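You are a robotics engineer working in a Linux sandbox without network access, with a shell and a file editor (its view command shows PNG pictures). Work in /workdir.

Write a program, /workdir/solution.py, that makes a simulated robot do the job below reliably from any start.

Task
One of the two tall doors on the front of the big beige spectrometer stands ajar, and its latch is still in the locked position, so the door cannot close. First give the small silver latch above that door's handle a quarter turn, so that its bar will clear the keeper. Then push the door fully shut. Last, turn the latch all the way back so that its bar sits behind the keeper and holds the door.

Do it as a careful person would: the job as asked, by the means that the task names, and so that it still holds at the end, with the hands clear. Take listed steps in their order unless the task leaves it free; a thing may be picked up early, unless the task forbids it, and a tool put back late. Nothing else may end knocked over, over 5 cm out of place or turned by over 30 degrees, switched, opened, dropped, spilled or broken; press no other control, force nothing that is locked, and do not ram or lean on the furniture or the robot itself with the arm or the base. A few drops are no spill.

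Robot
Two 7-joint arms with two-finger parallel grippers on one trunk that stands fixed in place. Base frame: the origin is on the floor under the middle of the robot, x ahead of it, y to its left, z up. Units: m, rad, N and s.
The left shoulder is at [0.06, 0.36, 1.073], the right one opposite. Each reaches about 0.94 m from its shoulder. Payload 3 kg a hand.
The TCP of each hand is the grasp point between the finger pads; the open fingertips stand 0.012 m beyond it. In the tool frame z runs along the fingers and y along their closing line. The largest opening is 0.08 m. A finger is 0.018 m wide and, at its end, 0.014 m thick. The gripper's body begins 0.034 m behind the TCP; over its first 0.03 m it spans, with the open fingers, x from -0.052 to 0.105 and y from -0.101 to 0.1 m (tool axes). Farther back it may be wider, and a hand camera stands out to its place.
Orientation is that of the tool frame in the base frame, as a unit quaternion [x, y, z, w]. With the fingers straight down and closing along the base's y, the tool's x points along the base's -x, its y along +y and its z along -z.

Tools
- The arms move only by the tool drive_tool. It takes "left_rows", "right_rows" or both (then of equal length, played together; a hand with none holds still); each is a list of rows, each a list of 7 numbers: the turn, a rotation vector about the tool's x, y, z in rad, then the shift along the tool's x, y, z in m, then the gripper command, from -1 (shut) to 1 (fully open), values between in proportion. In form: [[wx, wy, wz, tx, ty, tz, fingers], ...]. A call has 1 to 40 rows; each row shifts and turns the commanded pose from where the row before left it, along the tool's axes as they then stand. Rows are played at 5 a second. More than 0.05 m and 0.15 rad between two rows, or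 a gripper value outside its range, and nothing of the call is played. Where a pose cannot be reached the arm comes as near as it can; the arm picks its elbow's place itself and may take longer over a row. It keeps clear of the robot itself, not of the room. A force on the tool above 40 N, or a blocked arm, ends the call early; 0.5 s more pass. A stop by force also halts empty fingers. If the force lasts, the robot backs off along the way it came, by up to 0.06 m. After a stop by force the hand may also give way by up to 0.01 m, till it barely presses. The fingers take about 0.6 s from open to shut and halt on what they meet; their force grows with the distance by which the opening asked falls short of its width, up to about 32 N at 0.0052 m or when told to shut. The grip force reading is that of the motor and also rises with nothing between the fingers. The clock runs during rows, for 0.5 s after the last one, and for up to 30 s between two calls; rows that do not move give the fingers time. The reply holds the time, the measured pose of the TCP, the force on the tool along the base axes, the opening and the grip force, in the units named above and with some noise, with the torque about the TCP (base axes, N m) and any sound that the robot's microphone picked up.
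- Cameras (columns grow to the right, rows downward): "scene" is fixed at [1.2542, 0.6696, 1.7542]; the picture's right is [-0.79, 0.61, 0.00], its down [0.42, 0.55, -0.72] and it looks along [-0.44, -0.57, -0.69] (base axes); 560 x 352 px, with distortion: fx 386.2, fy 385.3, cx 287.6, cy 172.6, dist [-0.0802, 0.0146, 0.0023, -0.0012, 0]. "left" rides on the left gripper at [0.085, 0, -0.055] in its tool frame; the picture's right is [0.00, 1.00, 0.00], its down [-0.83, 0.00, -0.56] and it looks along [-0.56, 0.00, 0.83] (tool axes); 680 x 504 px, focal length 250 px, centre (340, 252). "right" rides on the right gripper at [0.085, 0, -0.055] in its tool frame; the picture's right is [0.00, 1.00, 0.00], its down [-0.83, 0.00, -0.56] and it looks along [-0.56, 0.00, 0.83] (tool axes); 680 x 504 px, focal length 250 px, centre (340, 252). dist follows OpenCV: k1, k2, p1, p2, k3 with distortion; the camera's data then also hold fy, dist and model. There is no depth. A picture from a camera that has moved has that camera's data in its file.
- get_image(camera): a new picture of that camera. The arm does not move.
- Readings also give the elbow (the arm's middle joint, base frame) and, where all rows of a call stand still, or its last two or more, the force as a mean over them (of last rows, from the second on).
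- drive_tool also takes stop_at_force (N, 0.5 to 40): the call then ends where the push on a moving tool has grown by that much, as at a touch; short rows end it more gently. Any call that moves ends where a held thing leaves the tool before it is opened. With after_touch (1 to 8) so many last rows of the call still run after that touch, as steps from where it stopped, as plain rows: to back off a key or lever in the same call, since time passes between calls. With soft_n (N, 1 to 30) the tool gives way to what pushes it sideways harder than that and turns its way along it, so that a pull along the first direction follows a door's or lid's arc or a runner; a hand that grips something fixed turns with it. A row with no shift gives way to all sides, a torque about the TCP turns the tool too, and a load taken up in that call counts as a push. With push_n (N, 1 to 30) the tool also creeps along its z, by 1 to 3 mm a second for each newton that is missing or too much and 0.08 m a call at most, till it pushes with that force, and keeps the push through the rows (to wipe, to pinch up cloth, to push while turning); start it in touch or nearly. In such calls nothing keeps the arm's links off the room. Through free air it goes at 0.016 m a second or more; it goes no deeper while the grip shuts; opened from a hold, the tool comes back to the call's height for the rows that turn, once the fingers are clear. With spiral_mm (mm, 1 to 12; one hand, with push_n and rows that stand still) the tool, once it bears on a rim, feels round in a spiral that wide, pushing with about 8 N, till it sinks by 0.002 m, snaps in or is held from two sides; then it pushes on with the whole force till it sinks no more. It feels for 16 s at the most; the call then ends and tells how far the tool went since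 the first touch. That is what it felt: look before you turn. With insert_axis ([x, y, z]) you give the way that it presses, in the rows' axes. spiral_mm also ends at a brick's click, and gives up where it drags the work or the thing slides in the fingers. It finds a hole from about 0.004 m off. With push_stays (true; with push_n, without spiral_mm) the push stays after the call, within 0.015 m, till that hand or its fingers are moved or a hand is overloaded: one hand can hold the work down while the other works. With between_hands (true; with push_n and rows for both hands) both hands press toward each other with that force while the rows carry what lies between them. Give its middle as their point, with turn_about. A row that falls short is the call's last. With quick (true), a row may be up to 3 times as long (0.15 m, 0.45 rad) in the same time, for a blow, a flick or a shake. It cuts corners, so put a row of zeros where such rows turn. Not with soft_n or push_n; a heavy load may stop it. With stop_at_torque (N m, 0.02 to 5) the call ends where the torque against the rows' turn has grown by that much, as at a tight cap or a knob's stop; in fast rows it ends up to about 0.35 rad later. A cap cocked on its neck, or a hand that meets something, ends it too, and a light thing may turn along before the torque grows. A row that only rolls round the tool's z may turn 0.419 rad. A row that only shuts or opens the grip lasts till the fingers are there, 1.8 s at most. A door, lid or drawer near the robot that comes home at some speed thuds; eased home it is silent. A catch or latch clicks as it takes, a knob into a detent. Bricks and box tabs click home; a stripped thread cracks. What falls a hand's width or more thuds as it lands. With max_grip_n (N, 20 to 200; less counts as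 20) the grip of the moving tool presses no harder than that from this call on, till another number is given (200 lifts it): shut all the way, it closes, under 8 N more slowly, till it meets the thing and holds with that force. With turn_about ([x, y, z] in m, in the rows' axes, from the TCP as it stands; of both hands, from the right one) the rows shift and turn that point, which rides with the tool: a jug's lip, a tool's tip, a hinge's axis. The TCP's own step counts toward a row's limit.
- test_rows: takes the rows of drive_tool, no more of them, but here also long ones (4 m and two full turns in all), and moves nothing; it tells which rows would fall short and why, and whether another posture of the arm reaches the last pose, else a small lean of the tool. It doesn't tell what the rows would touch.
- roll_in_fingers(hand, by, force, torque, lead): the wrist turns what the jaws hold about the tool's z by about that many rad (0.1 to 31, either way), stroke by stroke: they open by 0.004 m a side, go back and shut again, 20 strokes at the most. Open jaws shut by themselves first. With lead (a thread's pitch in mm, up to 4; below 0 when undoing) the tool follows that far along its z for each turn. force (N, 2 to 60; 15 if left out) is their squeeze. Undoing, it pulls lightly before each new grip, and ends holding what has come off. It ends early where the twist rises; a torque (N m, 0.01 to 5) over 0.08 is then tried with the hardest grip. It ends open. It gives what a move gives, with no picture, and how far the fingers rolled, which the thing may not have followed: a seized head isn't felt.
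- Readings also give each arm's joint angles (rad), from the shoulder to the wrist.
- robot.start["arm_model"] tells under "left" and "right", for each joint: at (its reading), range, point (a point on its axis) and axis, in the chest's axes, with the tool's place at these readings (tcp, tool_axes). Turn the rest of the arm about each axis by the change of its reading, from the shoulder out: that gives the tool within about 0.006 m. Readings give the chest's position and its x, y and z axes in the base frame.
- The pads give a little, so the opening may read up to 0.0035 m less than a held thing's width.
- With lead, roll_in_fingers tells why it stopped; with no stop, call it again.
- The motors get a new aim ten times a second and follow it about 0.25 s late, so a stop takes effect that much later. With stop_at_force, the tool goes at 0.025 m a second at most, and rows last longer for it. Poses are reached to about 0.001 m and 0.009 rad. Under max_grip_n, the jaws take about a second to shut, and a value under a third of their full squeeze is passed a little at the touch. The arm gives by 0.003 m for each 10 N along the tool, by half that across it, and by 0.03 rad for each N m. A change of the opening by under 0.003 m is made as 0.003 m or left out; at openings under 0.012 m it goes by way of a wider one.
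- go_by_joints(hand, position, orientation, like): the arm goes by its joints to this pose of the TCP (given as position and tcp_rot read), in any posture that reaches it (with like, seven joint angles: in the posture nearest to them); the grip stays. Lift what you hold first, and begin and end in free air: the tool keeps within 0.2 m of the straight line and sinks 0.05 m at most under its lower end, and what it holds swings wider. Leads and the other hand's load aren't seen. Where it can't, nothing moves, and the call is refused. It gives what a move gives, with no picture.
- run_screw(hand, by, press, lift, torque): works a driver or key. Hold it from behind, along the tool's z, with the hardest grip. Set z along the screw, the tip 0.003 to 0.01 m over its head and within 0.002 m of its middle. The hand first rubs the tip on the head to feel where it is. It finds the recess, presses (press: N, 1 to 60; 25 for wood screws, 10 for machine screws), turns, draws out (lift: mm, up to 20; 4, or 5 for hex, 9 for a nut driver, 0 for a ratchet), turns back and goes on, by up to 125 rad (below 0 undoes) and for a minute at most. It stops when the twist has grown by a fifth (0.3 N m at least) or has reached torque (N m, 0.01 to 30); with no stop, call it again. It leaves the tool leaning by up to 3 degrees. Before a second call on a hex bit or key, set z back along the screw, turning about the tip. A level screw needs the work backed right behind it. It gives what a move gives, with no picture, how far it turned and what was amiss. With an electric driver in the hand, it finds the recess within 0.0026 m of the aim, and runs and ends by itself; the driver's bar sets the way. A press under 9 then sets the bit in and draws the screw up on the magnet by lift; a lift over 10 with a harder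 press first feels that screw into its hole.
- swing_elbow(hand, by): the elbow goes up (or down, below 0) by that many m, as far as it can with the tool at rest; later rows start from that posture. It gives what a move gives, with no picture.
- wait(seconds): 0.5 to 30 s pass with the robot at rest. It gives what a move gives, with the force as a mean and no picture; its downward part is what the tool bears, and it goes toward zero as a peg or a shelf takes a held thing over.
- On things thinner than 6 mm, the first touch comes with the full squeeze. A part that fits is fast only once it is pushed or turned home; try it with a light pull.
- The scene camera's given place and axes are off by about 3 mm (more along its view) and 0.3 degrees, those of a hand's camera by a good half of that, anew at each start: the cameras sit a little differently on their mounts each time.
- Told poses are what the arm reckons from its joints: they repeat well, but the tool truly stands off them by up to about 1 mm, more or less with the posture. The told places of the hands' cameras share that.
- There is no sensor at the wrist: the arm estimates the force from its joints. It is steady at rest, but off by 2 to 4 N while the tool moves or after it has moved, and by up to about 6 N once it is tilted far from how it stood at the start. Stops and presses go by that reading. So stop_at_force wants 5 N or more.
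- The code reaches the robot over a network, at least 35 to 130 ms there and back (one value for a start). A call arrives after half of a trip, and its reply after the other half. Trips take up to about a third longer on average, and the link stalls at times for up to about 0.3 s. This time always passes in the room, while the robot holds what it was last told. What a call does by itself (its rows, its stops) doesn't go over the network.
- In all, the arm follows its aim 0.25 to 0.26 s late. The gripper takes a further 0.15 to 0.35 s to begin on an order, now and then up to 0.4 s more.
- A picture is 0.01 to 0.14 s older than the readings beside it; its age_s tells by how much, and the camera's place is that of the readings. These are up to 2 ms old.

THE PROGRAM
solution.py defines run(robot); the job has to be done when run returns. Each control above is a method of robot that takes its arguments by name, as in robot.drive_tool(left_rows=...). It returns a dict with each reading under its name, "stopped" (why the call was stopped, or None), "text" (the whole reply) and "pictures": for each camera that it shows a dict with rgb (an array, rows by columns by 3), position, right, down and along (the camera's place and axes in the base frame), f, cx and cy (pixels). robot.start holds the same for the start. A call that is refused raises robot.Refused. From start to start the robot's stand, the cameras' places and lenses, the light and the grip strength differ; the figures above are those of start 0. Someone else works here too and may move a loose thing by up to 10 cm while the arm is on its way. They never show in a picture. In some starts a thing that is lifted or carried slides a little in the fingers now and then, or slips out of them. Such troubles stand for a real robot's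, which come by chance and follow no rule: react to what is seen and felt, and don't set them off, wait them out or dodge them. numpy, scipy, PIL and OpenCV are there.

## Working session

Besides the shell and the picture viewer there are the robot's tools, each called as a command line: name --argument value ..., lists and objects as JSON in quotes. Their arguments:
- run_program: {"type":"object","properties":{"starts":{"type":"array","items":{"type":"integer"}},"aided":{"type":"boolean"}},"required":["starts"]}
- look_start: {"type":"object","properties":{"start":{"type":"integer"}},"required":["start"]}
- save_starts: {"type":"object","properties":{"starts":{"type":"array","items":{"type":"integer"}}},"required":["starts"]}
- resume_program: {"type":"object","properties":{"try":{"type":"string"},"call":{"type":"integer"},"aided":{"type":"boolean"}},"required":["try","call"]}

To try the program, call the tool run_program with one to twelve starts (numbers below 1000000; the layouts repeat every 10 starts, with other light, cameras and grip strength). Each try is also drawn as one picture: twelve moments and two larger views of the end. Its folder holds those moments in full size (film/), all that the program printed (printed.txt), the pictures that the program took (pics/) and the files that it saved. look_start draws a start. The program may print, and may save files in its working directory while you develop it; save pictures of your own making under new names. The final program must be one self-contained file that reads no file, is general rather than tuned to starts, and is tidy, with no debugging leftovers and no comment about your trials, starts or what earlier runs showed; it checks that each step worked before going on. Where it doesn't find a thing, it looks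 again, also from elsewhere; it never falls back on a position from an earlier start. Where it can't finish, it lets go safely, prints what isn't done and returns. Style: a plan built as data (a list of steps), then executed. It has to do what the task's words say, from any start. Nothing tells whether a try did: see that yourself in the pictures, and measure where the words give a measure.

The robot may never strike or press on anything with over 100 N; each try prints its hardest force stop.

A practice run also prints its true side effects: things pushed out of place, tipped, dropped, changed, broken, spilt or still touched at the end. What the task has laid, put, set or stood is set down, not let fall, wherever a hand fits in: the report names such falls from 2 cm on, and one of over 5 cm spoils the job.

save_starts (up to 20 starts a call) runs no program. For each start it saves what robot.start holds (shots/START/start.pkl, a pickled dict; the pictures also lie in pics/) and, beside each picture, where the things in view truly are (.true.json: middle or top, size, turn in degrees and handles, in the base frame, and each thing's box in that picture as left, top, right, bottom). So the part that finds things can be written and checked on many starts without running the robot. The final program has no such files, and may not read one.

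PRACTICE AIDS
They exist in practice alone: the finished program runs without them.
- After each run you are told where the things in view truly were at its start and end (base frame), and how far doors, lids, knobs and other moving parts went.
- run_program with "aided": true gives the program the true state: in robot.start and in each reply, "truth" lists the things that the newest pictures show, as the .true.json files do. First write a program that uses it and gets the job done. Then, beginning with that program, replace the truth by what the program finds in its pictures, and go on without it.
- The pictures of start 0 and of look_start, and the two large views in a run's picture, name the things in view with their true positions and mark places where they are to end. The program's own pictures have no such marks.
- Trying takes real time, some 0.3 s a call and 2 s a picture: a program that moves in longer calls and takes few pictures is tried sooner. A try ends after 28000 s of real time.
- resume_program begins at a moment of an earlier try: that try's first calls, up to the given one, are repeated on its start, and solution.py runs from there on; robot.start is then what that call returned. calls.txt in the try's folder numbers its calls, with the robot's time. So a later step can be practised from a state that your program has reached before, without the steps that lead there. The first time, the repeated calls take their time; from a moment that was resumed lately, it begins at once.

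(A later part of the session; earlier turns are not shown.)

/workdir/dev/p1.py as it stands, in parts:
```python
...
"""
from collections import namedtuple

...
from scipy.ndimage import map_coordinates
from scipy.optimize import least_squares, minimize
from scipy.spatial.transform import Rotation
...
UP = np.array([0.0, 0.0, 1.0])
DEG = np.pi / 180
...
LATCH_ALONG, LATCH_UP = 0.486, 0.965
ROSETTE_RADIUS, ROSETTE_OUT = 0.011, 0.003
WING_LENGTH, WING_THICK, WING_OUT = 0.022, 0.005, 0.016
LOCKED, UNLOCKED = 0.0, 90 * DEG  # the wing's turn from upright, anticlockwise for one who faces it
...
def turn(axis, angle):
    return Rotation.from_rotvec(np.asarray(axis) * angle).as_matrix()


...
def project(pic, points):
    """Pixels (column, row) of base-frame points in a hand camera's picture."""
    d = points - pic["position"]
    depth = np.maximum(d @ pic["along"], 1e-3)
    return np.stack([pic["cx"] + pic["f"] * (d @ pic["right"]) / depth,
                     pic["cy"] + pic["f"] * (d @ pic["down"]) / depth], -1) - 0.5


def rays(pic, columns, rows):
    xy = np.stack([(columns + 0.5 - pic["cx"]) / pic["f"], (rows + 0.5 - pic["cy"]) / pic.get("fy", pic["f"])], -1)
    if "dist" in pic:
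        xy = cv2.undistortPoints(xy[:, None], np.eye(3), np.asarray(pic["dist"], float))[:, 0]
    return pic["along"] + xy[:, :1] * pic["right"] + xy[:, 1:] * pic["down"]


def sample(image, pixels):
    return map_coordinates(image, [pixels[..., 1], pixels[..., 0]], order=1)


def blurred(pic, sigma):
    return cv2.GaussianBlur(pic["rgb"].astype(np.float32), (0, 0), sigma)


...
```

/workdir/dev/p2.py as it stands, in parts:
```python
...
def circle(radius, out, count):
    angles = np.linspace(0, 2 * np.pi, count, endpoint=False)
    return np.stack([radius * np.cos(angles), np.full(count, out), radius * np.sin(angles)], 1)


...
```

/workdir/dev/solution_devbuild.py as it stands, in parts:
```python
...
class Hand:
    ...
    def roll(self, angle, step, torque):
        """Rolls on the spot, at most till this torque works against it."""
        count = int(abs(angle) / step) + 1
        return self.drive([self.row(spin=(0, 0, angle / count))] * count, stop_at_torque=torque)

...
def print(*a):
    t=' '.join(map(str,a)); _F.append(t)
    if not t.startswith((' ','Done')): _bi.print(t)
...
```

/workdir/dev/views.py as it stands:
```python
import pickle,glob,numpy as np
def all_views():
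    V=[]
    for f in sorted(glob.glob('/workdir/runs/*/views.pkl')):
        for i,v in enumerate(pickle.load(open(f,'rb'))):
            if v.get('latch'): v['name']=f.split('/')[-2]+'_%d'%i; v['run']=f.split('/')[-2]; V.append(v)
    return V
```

View /workdir/m.png

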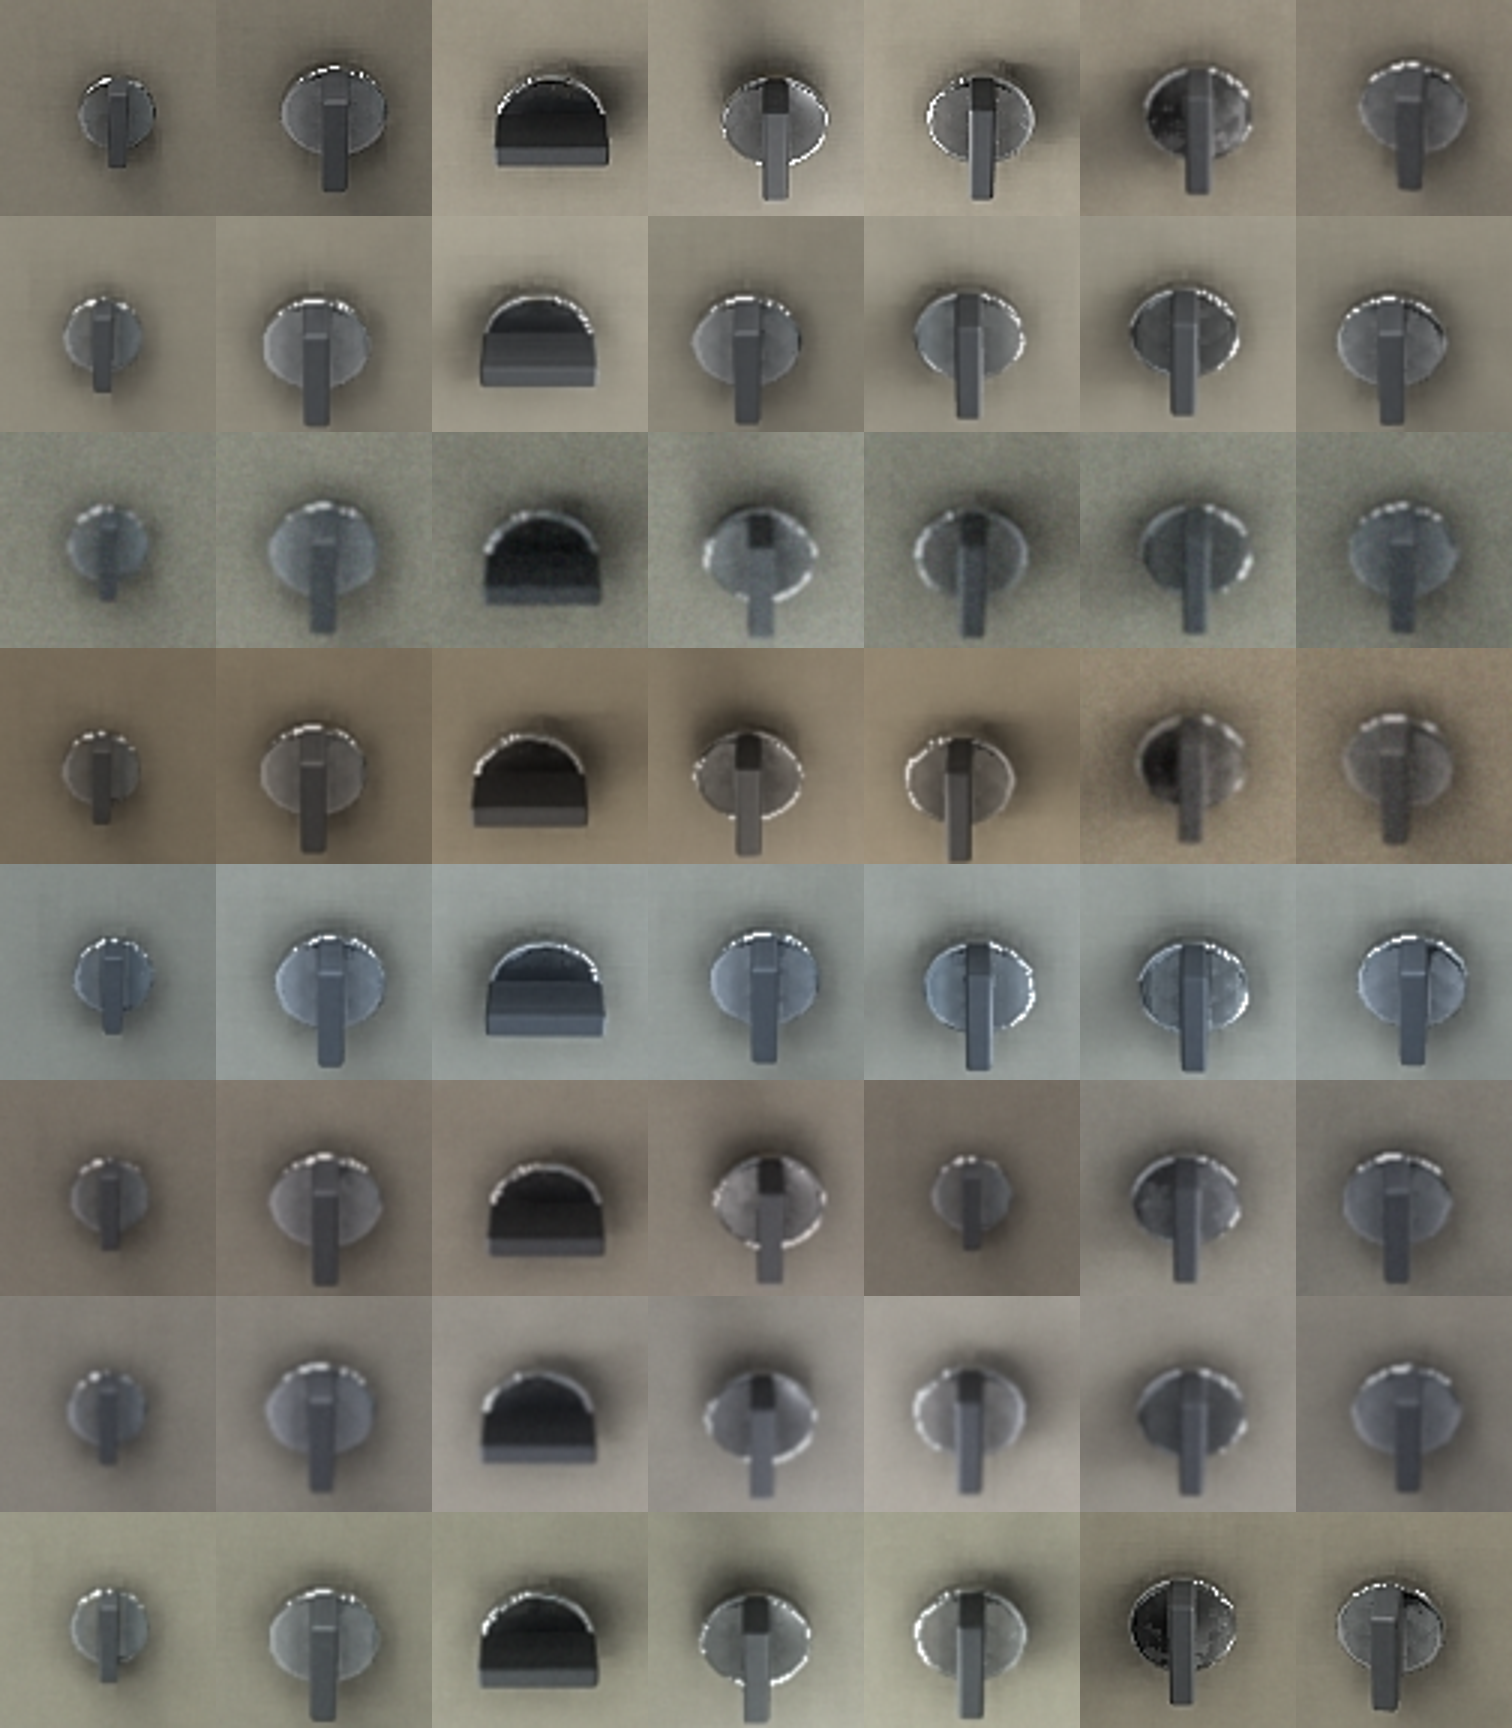

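```bash
cd /workdir; cat > dev/v2.py <<'E'
import sys; sys.path.insert(0,'dev')
from views import *
exec(open('dev/p1.py').read())
exec(open('dev/p2.py').read())
from PIL import Image,ImageDraw
V=all_views()
runs=sorted({v['run'] for v in V})
W=72;S=3
im=Image.new('RGB',(W*S*7,W*S*len(runs)))
for r,run in enumerate(runs):
    vs=[v for v in V if v['run']==run]
    pick=[0,1,2,3,4,len(vs)-2,len(vs)-1]
    for c,k in enumerate(pick):
        v=vs[k]; pic=v['pic']; g=np.array(v['latch']['pivot']); p=project(pic,g); x,y=np.round(p).astype(int)
        log = np.log(blurred(pic, 0.7) + 4)
        warmth = (log[..., 0] + log[..., 1]) / 2 - log[..., 2]
        paint = np.median(sample(warmth, project(pic, g + circle(0.03, 0, 60) @ v['axes'])))
        m=np.clip(60+(paint-warmth)/0.2*150,0,255).astype(np.uint8)
        t=Image.fromarray(m).crop((x-W//2,y-W//2,x+W//2,y+W//2)).resize((W*S,W*S),Image.BICUBIC)
        im.paste(t,(c*W*S,r*W*S))
im.save('m.png')
E
python3 dev/v2.py
```

```text
(no output)
```

View /workdir/m.png

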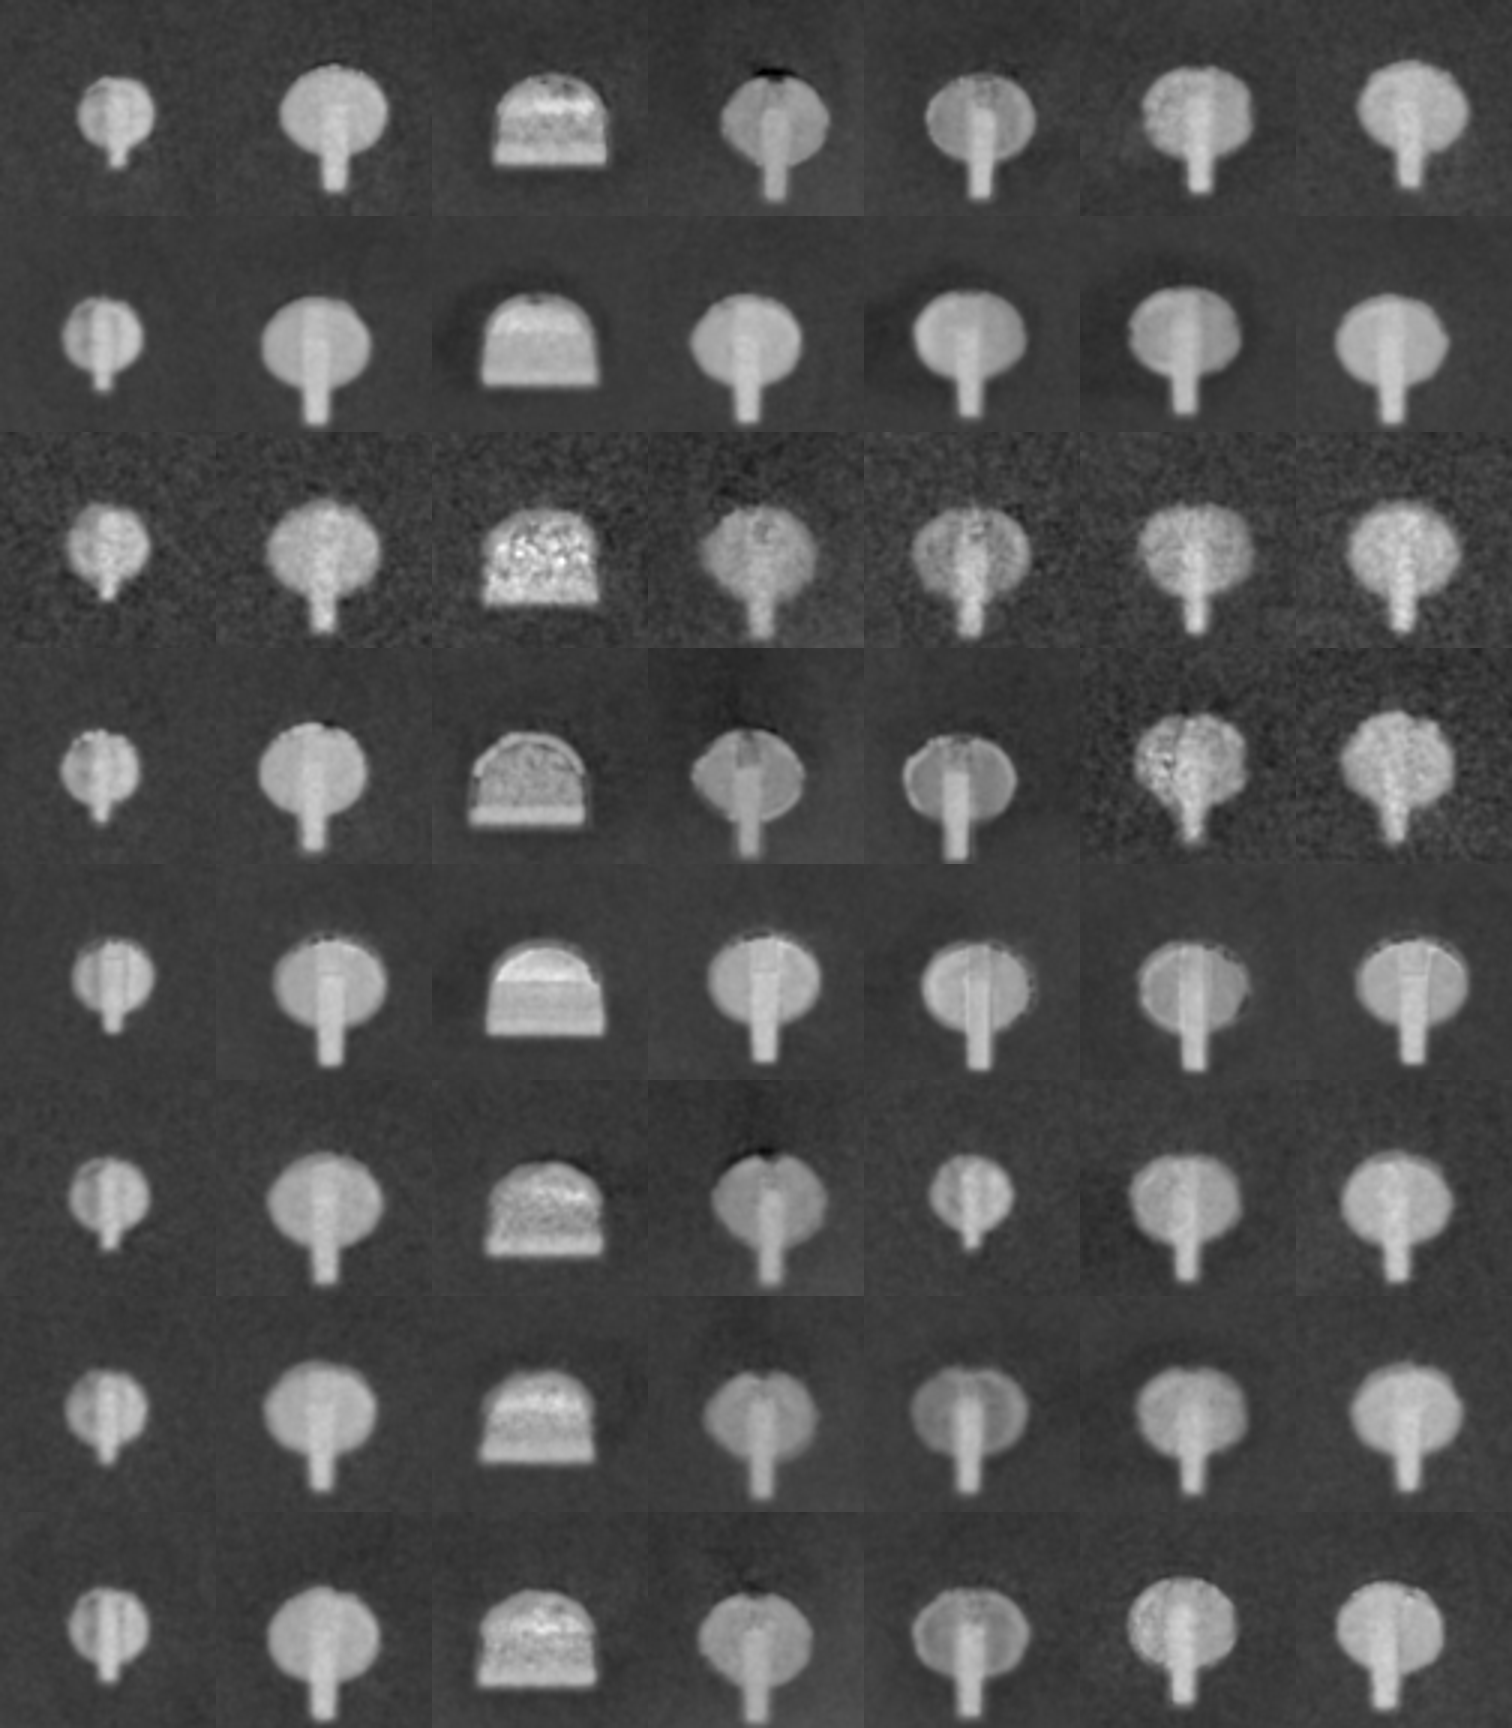

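```bash
cd /workdir; cat > dev/p2.py <<'E'
# ---------------------------------------------------------------------------------- finding the latch

Sighting = namedtuple("Sighting", "pic pixel wing")


def circle(radius, out, count):
    angles = np.linspace(0, 2 * np.pi, count, endpoint=False)
    return np.stack([radius * np.cos(angles), np.full(count, out), radius * np.sin(angles)], 1)


def outline_mask(pixels, corners):
    """How far each pixel is within the convex outline of these corners, from 0 to 1."""
    hull = corners[cv2.convexHull(corners.astype(np.float32), returnPoints=False)[:, 0]]
    run = np.roll(hull, -1, 0) - hull
    normals = run[:, ::-1] * [1, -1] / (np.linalg.norm(run, axis=1, keepdims=True) + 1e-9)
    return expit(-(pixels @ normals.T - np.sum(normals * hull, 1)).max(1) / 0.6)


def latch_mask(pic, pixels, centre, axes, wing):
    """The silhouette of the round rosette and of the flat wing that stands on it."""
    rosette = np.concatenate([circle(ROSETTE_RADIUS, 0, 24), circle(ROSETTE_RADIUS, ROSETTE_OUT, 24)])
    box = np.array(list(product((-WING_THICK / 2, WING_THICK / 2), (ROSETTE_OUT, WING_OUT), (-WING_LENGTH / 2, WING_LENGTH / 2))))
    parts = (rosette @ axes, box @ axes @ turn(axes[1], wing).T)
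    return np.maximum(*(outline_mask(pixels, project(pic, centre + part)) for part in parts))


def spot_latch(pic, guess, axes, slack):
    """Looks for the latch on a door with these axes, up to slack m before or behind the guess.
    The metal is bluer than the paint, in light and in shade. Gives a Sighting or None."""
    log = np.log(blurred(pic, 0.7) + 4)
    warmth = (log[..., 0] + log[..., 1]) / 2 - log[..., 2]
    paint = np.median(sample(warmth, project(pic, guess + circle(0.04, 0, 60) @ axes)))
    metal = np.clip((paint - warmth) / 0.12, -0.3, 1.2)

    places = guess + np.mgrid[-0.024:0.025:0.003, -slack:slack:0.004, -0.006:0.007:0.003].reshape(3, -1).T @ axes
    inner = np.concatenate([circle(radius, ROSETTE_OUT, 8) for radius in (0.004, 0.008)]) @ axes
    outer = circle(0.026, ROSETTE_OUT, 24) @ axes
    contrast = (sample(metal, project(pic, places[:, None] + inner)).mean(1)
                - np.abs(sample(metal, project(pic, places[:, None] + outer))).mean(1))
    rough = places[contrast.argmax()]

    half = int(0.028 * pic["f"] / max((rough - pic["position"]) @ pic["along"], 0.08))
    pixels = np.round(project(pic, rough)) + np.mgrid[-half:half + 1, -half:half + 1].reshape(2, -1).T
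    seen = sample(metal, pixels)
    seen = (seen - seen.mean()) / (np.linalg.norm(seen - seen.mean()) + 1e-9)

    def misfit(x):
        mask = latch_mask(pic, pixels, rough + x[:3] / 100, axes, x[3])
        mask = mask - mask.mean()
        return mask / (np.linalg.norm(mask) + 1e-9) - seen

    fit = min((least_squares(misfit, [0, 0, 0, wing], max_nfev=15) for wing in np.arange(0, 180, 45) * DEG),
              key=lambda found: found.cost)
    if 1 - fit.cost < 0.85 or contrast.max() < 0.4:
        return None
    return Sighting(pic, project(pic, rough + fit.x[:3] / 100), (fit.x[3] + 45 * DEG) % np.pi - 45 * DEG)


def place_latch(sightings, height, height_doubt):
    """The latch's place that suits these sightings best, allowing for a small shift and tilt of the
    camera on its mount."""
    def misfit(x):
        gaps = []
        for pic, pixel, _ in sightings:
            axes = np.array([pic["right"], pic["down"], pic["along"]])
            mounted = dict(zip(("right", "down", "along"), turn(x[6:], 1) @ axes), position=pic["position"] + x[3:6] @ axes)
            gaps += list((project(dict(pic, **mounted), x[:3]) - pixel) / 0.6)
        return np.concatenate([gaps, [(x[2] - height) / height_doubt], x[3:6] / 0.0017, x[6:] / 0.003])

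    pic, pixel, _ = sightings[-1]
    start = pic["position"] + 0.15 * rays(pic, pixel[:1], pixel[1:])[0]
    return least_squares(misfit, np.concatenate([start, np.zeros(6)]), x_scale=0.001).x[:3]
E
sed -i 's/^from collections import namedtuple/from collections import namedtuple\nfrom itertools import product/; s/import least_squares, minimize/import least_squares/' dev/p1.py
cat > dev/v3.py <<'E'
import sys,time; sys.path.insert(0,'dev')
from views import *
exec(open('dev/p1.py').read())
src=open('dev/p2.py').read().replace("    if 1 - fit.cost <","    global Q; Q=(1-fit.cost,contrast.max(),rough+fit.x[:3]/100)\n    if 1 - fit.cost <")
exec(src)
V=all_views()
for v in V:
    t=time.time(); s=spot_latch(v['pic'],v['guess'],v['axes'],v['slack']); t=time.time()-t
    g=np.array(v['latch']['pivot']); pic=v['pic']
    if s is None: print(v['name'],'NONE',Q); continue
    print(v['name'],'q %.3f c %.2f'%Q[:2],'px',np.round(s.pixel-project(pic,g),1),'depth %.1f of %.0f'%(1000*(Q[2]-g)@pic['along'],1000*(g-pic['position'])@pic['along']),'wing %.1f'%(s.wing/DEG-v['latch']['now']),'%.2fs'%t)
E
python3 dev/v3.py | awk 'NR<=60'
```

```text
008_start0_0 q 0.987 c 1.14 px [2.4 0.7] depth 10.6 of 209 wing -1.2 0.19s
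008_start0_1 q 0.987 c 1.17 px [3.4 0.2] depth 12.0 of 151 wing -1.7 0.30s
008_start0_2 q 0.967 c 1.10 px [2.7 1.2] depth 17.2 of 150 wing 0.7 0.32s
008_start0_3 q 0.939 c 0.92 px [5.9 3.1] depth 15.8 of 151 wing -3.1 0.35s
008_start0_4 q 0.963 c 0.93 px [2.9 2.7] depth 11.3 of 151 wing -2.1 0.34s
008_start0_5 q 0.988 c 1.18 px [ 1.1 -2. ] depth 9.1 of 212 wing -2.7 0.20s
008_start0_6 q 0.980 c 1.16 px [ 1.6 -1.5] depth 10.5 of 151 wing -0.2 0.36s
008_start0_7 q 0.977 c 1.06 px [3.  0.2] depth 6.9 of 153 wing 2.2 0.34s
008_start0_8 q 0.985 c 1.12 px [2.7 0.7] depth 9.0 of 152 wing 3.5 0.26s
008_start0_9 q 0.987 c 1.17 px [ 2.  -1.6] depth 7.7 of 209 wing -3.6 0.19s
008_start0_10 q 0.979 c 1.16 px [ 3.4 -1.9] depth 10.8 of 152 wing -2.7 0.36s
008_start0_11 q 0.981 c 1.11 px [2.9 0.6] depth 10.4 of 150 wing 4.0 0.36s
008_start0_12 q 0.984 c 1.17 px [ 2.8 -0.9] depth 8.0 of 152 wing 2.3 0.35s
008_start5_0 q 0.986 c 1.14 px [-2.2  3.3] depth 5.9 of 206 wing -0.2 0.22s
008_start5_1 q 0.989 c 1.16 px [-2.9  4.9] depth 9.1 of 150 wing 1.5 0.37s
008_start5_2 q 0.975 c 1.18 px [-0.9  3.1] depth 14.4 of 151 wing -1.2 0.45s
008_start5_3 q 0.989 c 1.16 px [-3.   4.6] depth 8.3 of 151 wing -0.4 0.42s
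008_start5_4 q 0.978 c 1.13 px [-1.5  2.6] depth 10.8 of 150 wing 3.4 0.38s
008_start5_5 q 0.973 c 1.14 px [-3.   2.6] depth 6.7 of 208 wing 0.1 0.22s
008_start5_6 q 0.983 c 1.18 px [-3.6  3.5] depth 11.7 of 151 wing -0.9 0.36s
008_start5_7 q 0.978 c 1.12 px [-1.5  2.8] depth 11.4 of 151 wing 3.8 0.34s
008_start5_8 q 0.981 c 1.07 px [-1.5  1.7] depth 11.6 of 151 wing 2.6 0.32s
008_start5_9 q 0.992 c 1.18 px [-3.5  3. ] depth 8.2 of 208 wing -0.9 0.23s
008_start5_10 q 0.981 c 1.17 px [-4.7  3.8] depth 11.6 of 152 wing -1.2 0.35s
008_start5_11 q 0.979 c 1.06 px [-1.6  1.7] depth 10.8 of 150 wing 2.8 0.35s
008_start5_12 q 0.989 c 1.17 px [-5.1  4.5] depth 9.0 of 149 wing 1.9 0.38s
009_start1_0 q 0.972 c 1.14 px [0.1 0.3] depth -1.4 of 209 wing -2.5 0.21s
009_start1_1 q 0.977 c 1.14 px [0.  1.9] depth 4.0 of 152 wing -2.8 0.35s
009_start1_2 q 0.967 c 1.12 px [-0.3  2.7] depth 8.1 of 152 wing 0.8 0.39s
009_start1_3 q 0.938 c 0.96 px [1.6 3.6] depth 5.9 of 152 wing 0.2 0.40s
009_start1_4 q 0.946 c 0.94 px [-0.2  3.2] depth 1.9 of 151 wing -3.9 0.33s
009_start1_5 q 0.953 c 1.12 px [-0.1 -0.1] depth 3.8 of 210 wing 1.1 0.22s
009_start1_6 q 0.975 c 1.16 px [-0.3  1. ] depth 6.7 of 153 wing -1.9 0.43s
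009_start1_7 q 0.944 c 0.91 px [-0.6  3.2] depth 2.0 of 152 wing -4.9 0.33s
009_start1_8 q 0.938 c 0.94 px [-1.2  3.2] depth 6.0 of 151 wing 2.2 0.28s
009_start1_9 q 0.977 c 1.16 px [-0.1 -0.1] depth 3.6 of 210 wing 0.7 0.23s
009_start1_10 q 0.972 c 1.16 px [-0.4  0.9] depth 6.5 of 152 wing -0.3 0.36s
009_start1_11 q 0.966 c 1.04 px [1.9 1.9] depth 5.7 of 152 wing 2.2 0.34s
009_start1_12 q 0.971 c 1.15 px [-0.6  2. ] depth 4.6 of 152 wing -2.4 0.37s
009_start10_0 q 0.982 c 1.13 px [-3.1  3. ] depth 4.1 of 210 wing -0.7 0.21s
009_start10_1 q 0.986 c 1.17 px [-3.7  3.4] depth 7.8 of 151 wing -0.1 0.40s
009_start10_2 q 0.962 c 0.96 px [-3.8  4.8] depth 13.8 of 150 wing -0.1 0.32s
009_start10_3 q 0.914 c 0.83 px [-1.9  5.7] depth 9.5 of 151 wing -0.8 0.38s
009_start10_4 q 0.937 c 0.87 px [-4.3  6.8] depth 6.3 of 151 wing -3.1 0.31s
009_start10_5 q 0.971 c 1.15 px [-0.6 -0.2] depth 5.2 of 209 wing -8.6 0.23s
009_start10_6 q 0.969 c 1.16 px [-0.9 -0.3] depth 8.2 of 152 wing -1.0 0.35s
009_start10_7 q 0.958 c 1.02 px [-0.1  1.4] depth 4.3 of 152 wing 1.5 0.32s
009_start10_8 q 0.969 c 1.08 px [0.8 0.1] depth 6.3 of 153 wing 0.2 0.28s
009_start10_9 q 0.964 c 1.14 px [-1.5 -1.1] depth 5.4 of 209 wing 1.8 0.22s
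009_start10_10 q 0.967 c 1.15 px [-2.  -0.5] depth 9.6 of 152 wing -4.2 0.34s
009_start10_11 q 0.960 c 1.05 px [0.6 0.3] depth 6.6 of 151 wing 1.1 0.33s
009_start10_12 q 0.969 c 1.13 px [-2.  -0.1] depth 5.0 of 150 wing -0.3 0.34s
009_start15_0 q 0.985 c 1.15 px [1.5 0.3] depth 5.5 of 208 wing -3.7 0.21s
009_start15_1 q 0.985 c 1.16 px [2.2 1.9] depth 7.2 of 151 wing -2.1 0.38s
009_start15_2 q 0.979 c 1.18 px [1.3 3.2] depth 10.4 of 151 wing -0.6 0.37s
009_start15_3 q 0.985 c 1.16 px [2.6 1.5] depth 7.4 of 152 wing -3.0 0.38s
009_start15_4 q 0.985 c 1.14 px [1.1 4.1] depth 10.5 of 151 wing 5.2 0.35s
009_start15_5 q 0.973 c 1.16 px [ 1.4 -0.2] depth 8.5 of 210 wing 0.5 0.24s
009_start15_6 q 0.976 c 1.18 px [1.8 0.6] depth 6.9 of 151 wing -0.3 0.37s
009_start15_7 q 0.984 c 1.12 px [0.9 4.1] depth 8.8 of 151 wing 4.4 0.35s
```

```bash
cd /workdir; cat > dev/v4.py <<'E'
import sys,time; sys.path.insert(0,'dev')
from views import *
exec(open('dev/p1.py').read())
exec(open('dev/p2.py').read())
V=[v for v in all_views()]
D=[]
for v in V[::2]:
    pic=v['pic']; g=np.array(v['latch']['pivot'])
    if (g-pic['position'])@pic['along']>0.17: continue
    s=spot_latch(pic,v['guess'],v['axes'],v['slack'])
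    log = np.log(blurred(pic, 0.7) + 4)
    warmth = (log[..., 0] + log[..., 1]) / 2 - log[..., 2]
    paint = np.median(sample(warmth, project(pic, g + circle(0.04, 0, 60) @ v['axes'])))
    metal = np.clip((paint - warmth) / 0.12, -0.3, 1.2)
    pixels=np.round(s.pixel)+np.mgrid[-38:39,-38:39].reshape(2,-1).T
    seen=sample(metal,pixels); seen=(seen-seen.mean())/np.linalg.norm(seen-seen.mean())
    n=np.array(v['latch']['axis']); n/=np.linalg.norm(n); axes=np.array([np.cross(UP,n),n,UP])
    D.append((pic,g,pixels,seen,axes,v['latch']['now']*DEG,s.pixel-project(pic,g)))
print(len(D))
def res(x):
    global ROSETTE_RADIUS,ROSETTE_OUT,WING_LENGTH,WING_THICK,WING_OUT
    ROSETTE_RADIUS,ROSETTE_OUT,WING_LENGTH,WING_THICK,WING_OUT=x[:5]/1000
    R=[]
    for i,(pic,g,pixels,seen,axes,w,o) in enumerate(D):
        m=latch_mask(pic,pixels-x[5+2*i:7+2*i],g,axes,w); m=m-m.mean(); R.append(m/np.linalg.norm(m)-seen)
    return np.concatenate(R)
from scipy.sparse import lil_matrix
N=len(D[0][2]); S=lil_matrix((N*len(D),5+2*len(D)),dtype=int); S[:,:5]=1
for i in range(len(D)): S[N*i:N*(i+1),5+2*i:7+2*i]=1
x0=np.concatenate([[11,3,22,5,16]]+[d[-1] for d in D])
f=least_squares(res,x0,jac_sparsity=S,max_nfev=15)
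print(f.x[:5],1-f.cost/len(D),1-0.5*np.sum(res(x0)**2)/len(D))
E
python3 dev/v4.py
```

```text
42
[1.11921627e+01 1.92730668e-03 2.20187074e+01 5.20778804e+00
 1.18355245e+01] 0.9769012483141051 0.9567669047860392
```

```bash
cd /workdir; python3 - <<'E'
s=open('dev/p1.py').read()
s=s.replace("ROSETTE_RADIUS, ROSETTE_OUT = 0.011, 0.003","ROSETTE_RADIUS, ROSETTE_RIM, ROSETTE_OUT = 0.0112, 0.004, 0.006")
s=s.replace("WING_LENGTH, WING_THICK, WING_OUT = 0.022, 0.005, 0.016","WING_LENGTH, WING_THICK, WING_OUT = 0.022, 0.0052, 0.016")
open('dev/p1.py','w').write(s)
s=open('dev/p2.py').read()
s=s.replace("circle(ROSETTE_RADIUS, 0, 24), circle","circle(ROSETTE_RADIUS, ROSETTE_RIM, 24), circle")
open('dev/p2.py','w').write(s)
E
cat > dev/v5.py <<'E'
import sys,time; sys.path.insert(0,'dev')
from views import *
exec(open('dev/p1.py').read())
src=open('dev/p2.py').read().replace("    if 1 - fit.cost <","    global Q; Q=(1-fit.cost,contrast.max(),rough+fit.x[:3]/100)\n    if 1 - fit.cost <")
exec(src)
V=all_views()
W=[];qs=[]
for v in V:
    v['s']=s=spot_latch(v['pic'],v['guess'],v['axes'],v['slack'])
    g=np.array(v['latch']['pivot']); pic=v['pic']
    if s is None: print(v['name'],'NONE',Q); continue
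    far=(g-pic['position'])@pic['along']>0.18
    n=np.array(v['latch']['axis']); wd=turn(n/np.linalg.norm(n),v['latch']['now']*DEG)@UP
    cross=abs(wd@pic['right'])>0.7
    W.append((far,cross,s.wing/DEG-v['latch']['now'],1000*(Q[2]-g)@pic['along'],Q[0],Q[1]))
W=np.array(W)
for far in (0,1):
    for cr in (0,1):
        w=W[(W[:,0]==far)&(W[:,1]==cr)]
        if len(w): print('far',far,'cross',cr,len(w),'wing mean %.1f sd %.1f max %.1f'%(w[:,2].mean(),w[:,2].std(),abs(w[:,2]).max()),'depth %.1f sd %.1f'%(w[:,3].mean(),w[:,3].std()),'qmin %.2f cmin %.2f'%(w[:,4].min(),w[:,5].min()))
E=[]
for i,v in enumerate(V):
    if v['slack']==0.06:
        grp=[v]
        for u in V[i+1:i+4]:
            if u['slack']==0.015 and u['run']==v['run'] and u['latch']['now']==v['latch']['now']: grp.append(u)
            else: break
        g=np.array(v['latch']['pivot']); n=np.array(v['latch']['axis']); A=np.array([np.cross(UP,n),n,UP])
        es=[1000*A@(place_latch([u['s'] for u in grp[:k]],0.965,0.005)-g) for k in range(1,len(grp)+1)]
        E.append(es[-1])
        print(v['name'],*[np.round(e,1) for e in es])
print(np.mean(E,0),np.std(E,0))
E
python3 dev/v5.py
```

```text
far 0 cross 0 58 wing mean 0.1 sd 2.0 max 4.6 depth 6.9 sd 2.7 qmin 0.90 cmin 0.78
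far 0 cross 1 25 wing mean -0.6 sd 0.7 max 2.4 depth 4.2 sd 2.4 qmin 0.97 cmin 0.96
far 1 cross 0 9 wing mean -1.1 sd 1.1 max 2.6 depth 4.8 sd 3.4 qmin 0.98 cmin 1.10
far 1 cross 1 16 wing mean 0.7 sd 1.2 max 3.3 depth 6.6 sd 1.8 qmin 0.96 cmin 1.13
008_start0_0 [ 1.9 -1.4  0. ] [ 2.  -4.6 -1.2] [-0.5 -2.7  0.8] [-0.7 -3.   1. ]
008_start0_5 [ 0.4 -7.1  0. ] [1.5 2.  3.3] [0.4 0.4 0.9]
008_start0_9 [ 1.4 -6.1  0. ] [ 2.1 -0.2  2.2] [ 0.8 -1.5  0.6]
008_start5_0 [-1.8  3.6  0. ] [-1.7  0.2 -1.3] [-0.9  1.5  0.3] [-0.8  1.2  0.4]
008_start5_5 [-2.5  2.8  0. ] [-2.2  1.  -0.7] [-1.5  1.7  0. ]
008_start5_9 [-2.9  3.5  0. ] [-2.8  1.1 -0.9] [-2.3  1.6 -0.3]
009_start1_0 [-0.  -2.2  0. ] [-0.   1.2  1.3] [-0.6  1.   0.9] [-0.5  1.1  0.7]
009_start1_5 [-0.1 -3.   0. ] [-0.1  3.5  2.3] [-0.2  2.1  0.6]
009_start1_9 [-0.1 -2.7  0. ] [-0.2  2.9  2. ] [-0.7  1.7  0.7]
009_start10_0 [-2.6  3.   0. ] [-2.3 -3.4 -2.4] [-0.9 -0.8  0.8] [-0.6 -0.4  0.7]
009_start10_5 [-0.5 -3.5  0. ] [-0.1  0.6  1.5] [ 0.4 -0.3  0.5]
009_start10_9 [-1.4 -4.9  0. ] [-0.9  2.1  2.6] [-0.6  0.6  0.8]
009_start15_0 [ 1.2 -2.3  0. ] [1.2 1.4 1.4] [1.2 0.9 0.8] [1.3 0.6 0.8]
009_start15_5 [ 1.2 -2.7  0. ] [1.1 2.5 1.9] [1.1 1.4 0.5]
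009_start15_9 [ 0.9 -2.6  0. ] [1.1 2.  1.7] [1.  1.1 0.6]
009_start2_0 [-0.2 -0.5  0. ] [0.1 0.2 0.3] [-1.4  0.6  0.7] [-1.3  0.5  0.4]
009_start2_4 [-0.1 -0.8  0. ] [-0.1  1.5  0.9] [-1.3  1.3  0.5] [-1.4  1.2  0.4]
009_start2_9 [-2.2 -1.4  0. ] [-1.4  2.5  1.4] [-0.3  1.7  0.3]
009_start2_13 [-2.1 -1.   0. ] [-1.6  1.4  0.9] [-0.4  1.2  0.5]
009_start4_0 [-0.6 -0.4  0. ] [-0.7 -4.9 -1.7] [-0.9 -2.7  0.8] [-0.9 -2.6  0.8]
009_start4_5 [ 0.  -2.1  0. ] [ 0.1 -1.9  0.1] [ 0.  -1.4  0.7]
009_start4_9 [-0.4 -1.6  0. ] [ 0.1 -4.  -1. ] [ 0.1 -2.6  0.7]
009_start6_0 [-0.   0.3  0. ] [0.  2.8 0.9] [0.2 2.5 0.6] [0.1 2.2 0.5]
009_start6_5 [-2.8 -0.3  0. ] [-2.5 -0.1  0.1] [-0.5  0.2  0.6]
009_start6_9 [-3.6 -0.3  0. ] [-3.4  1.3  0.6] [-1.7  1.2  0.5]
[-0.36992114  0.39547054  0.55980749] [0.88036917 1.47272914 0.26701992]
```

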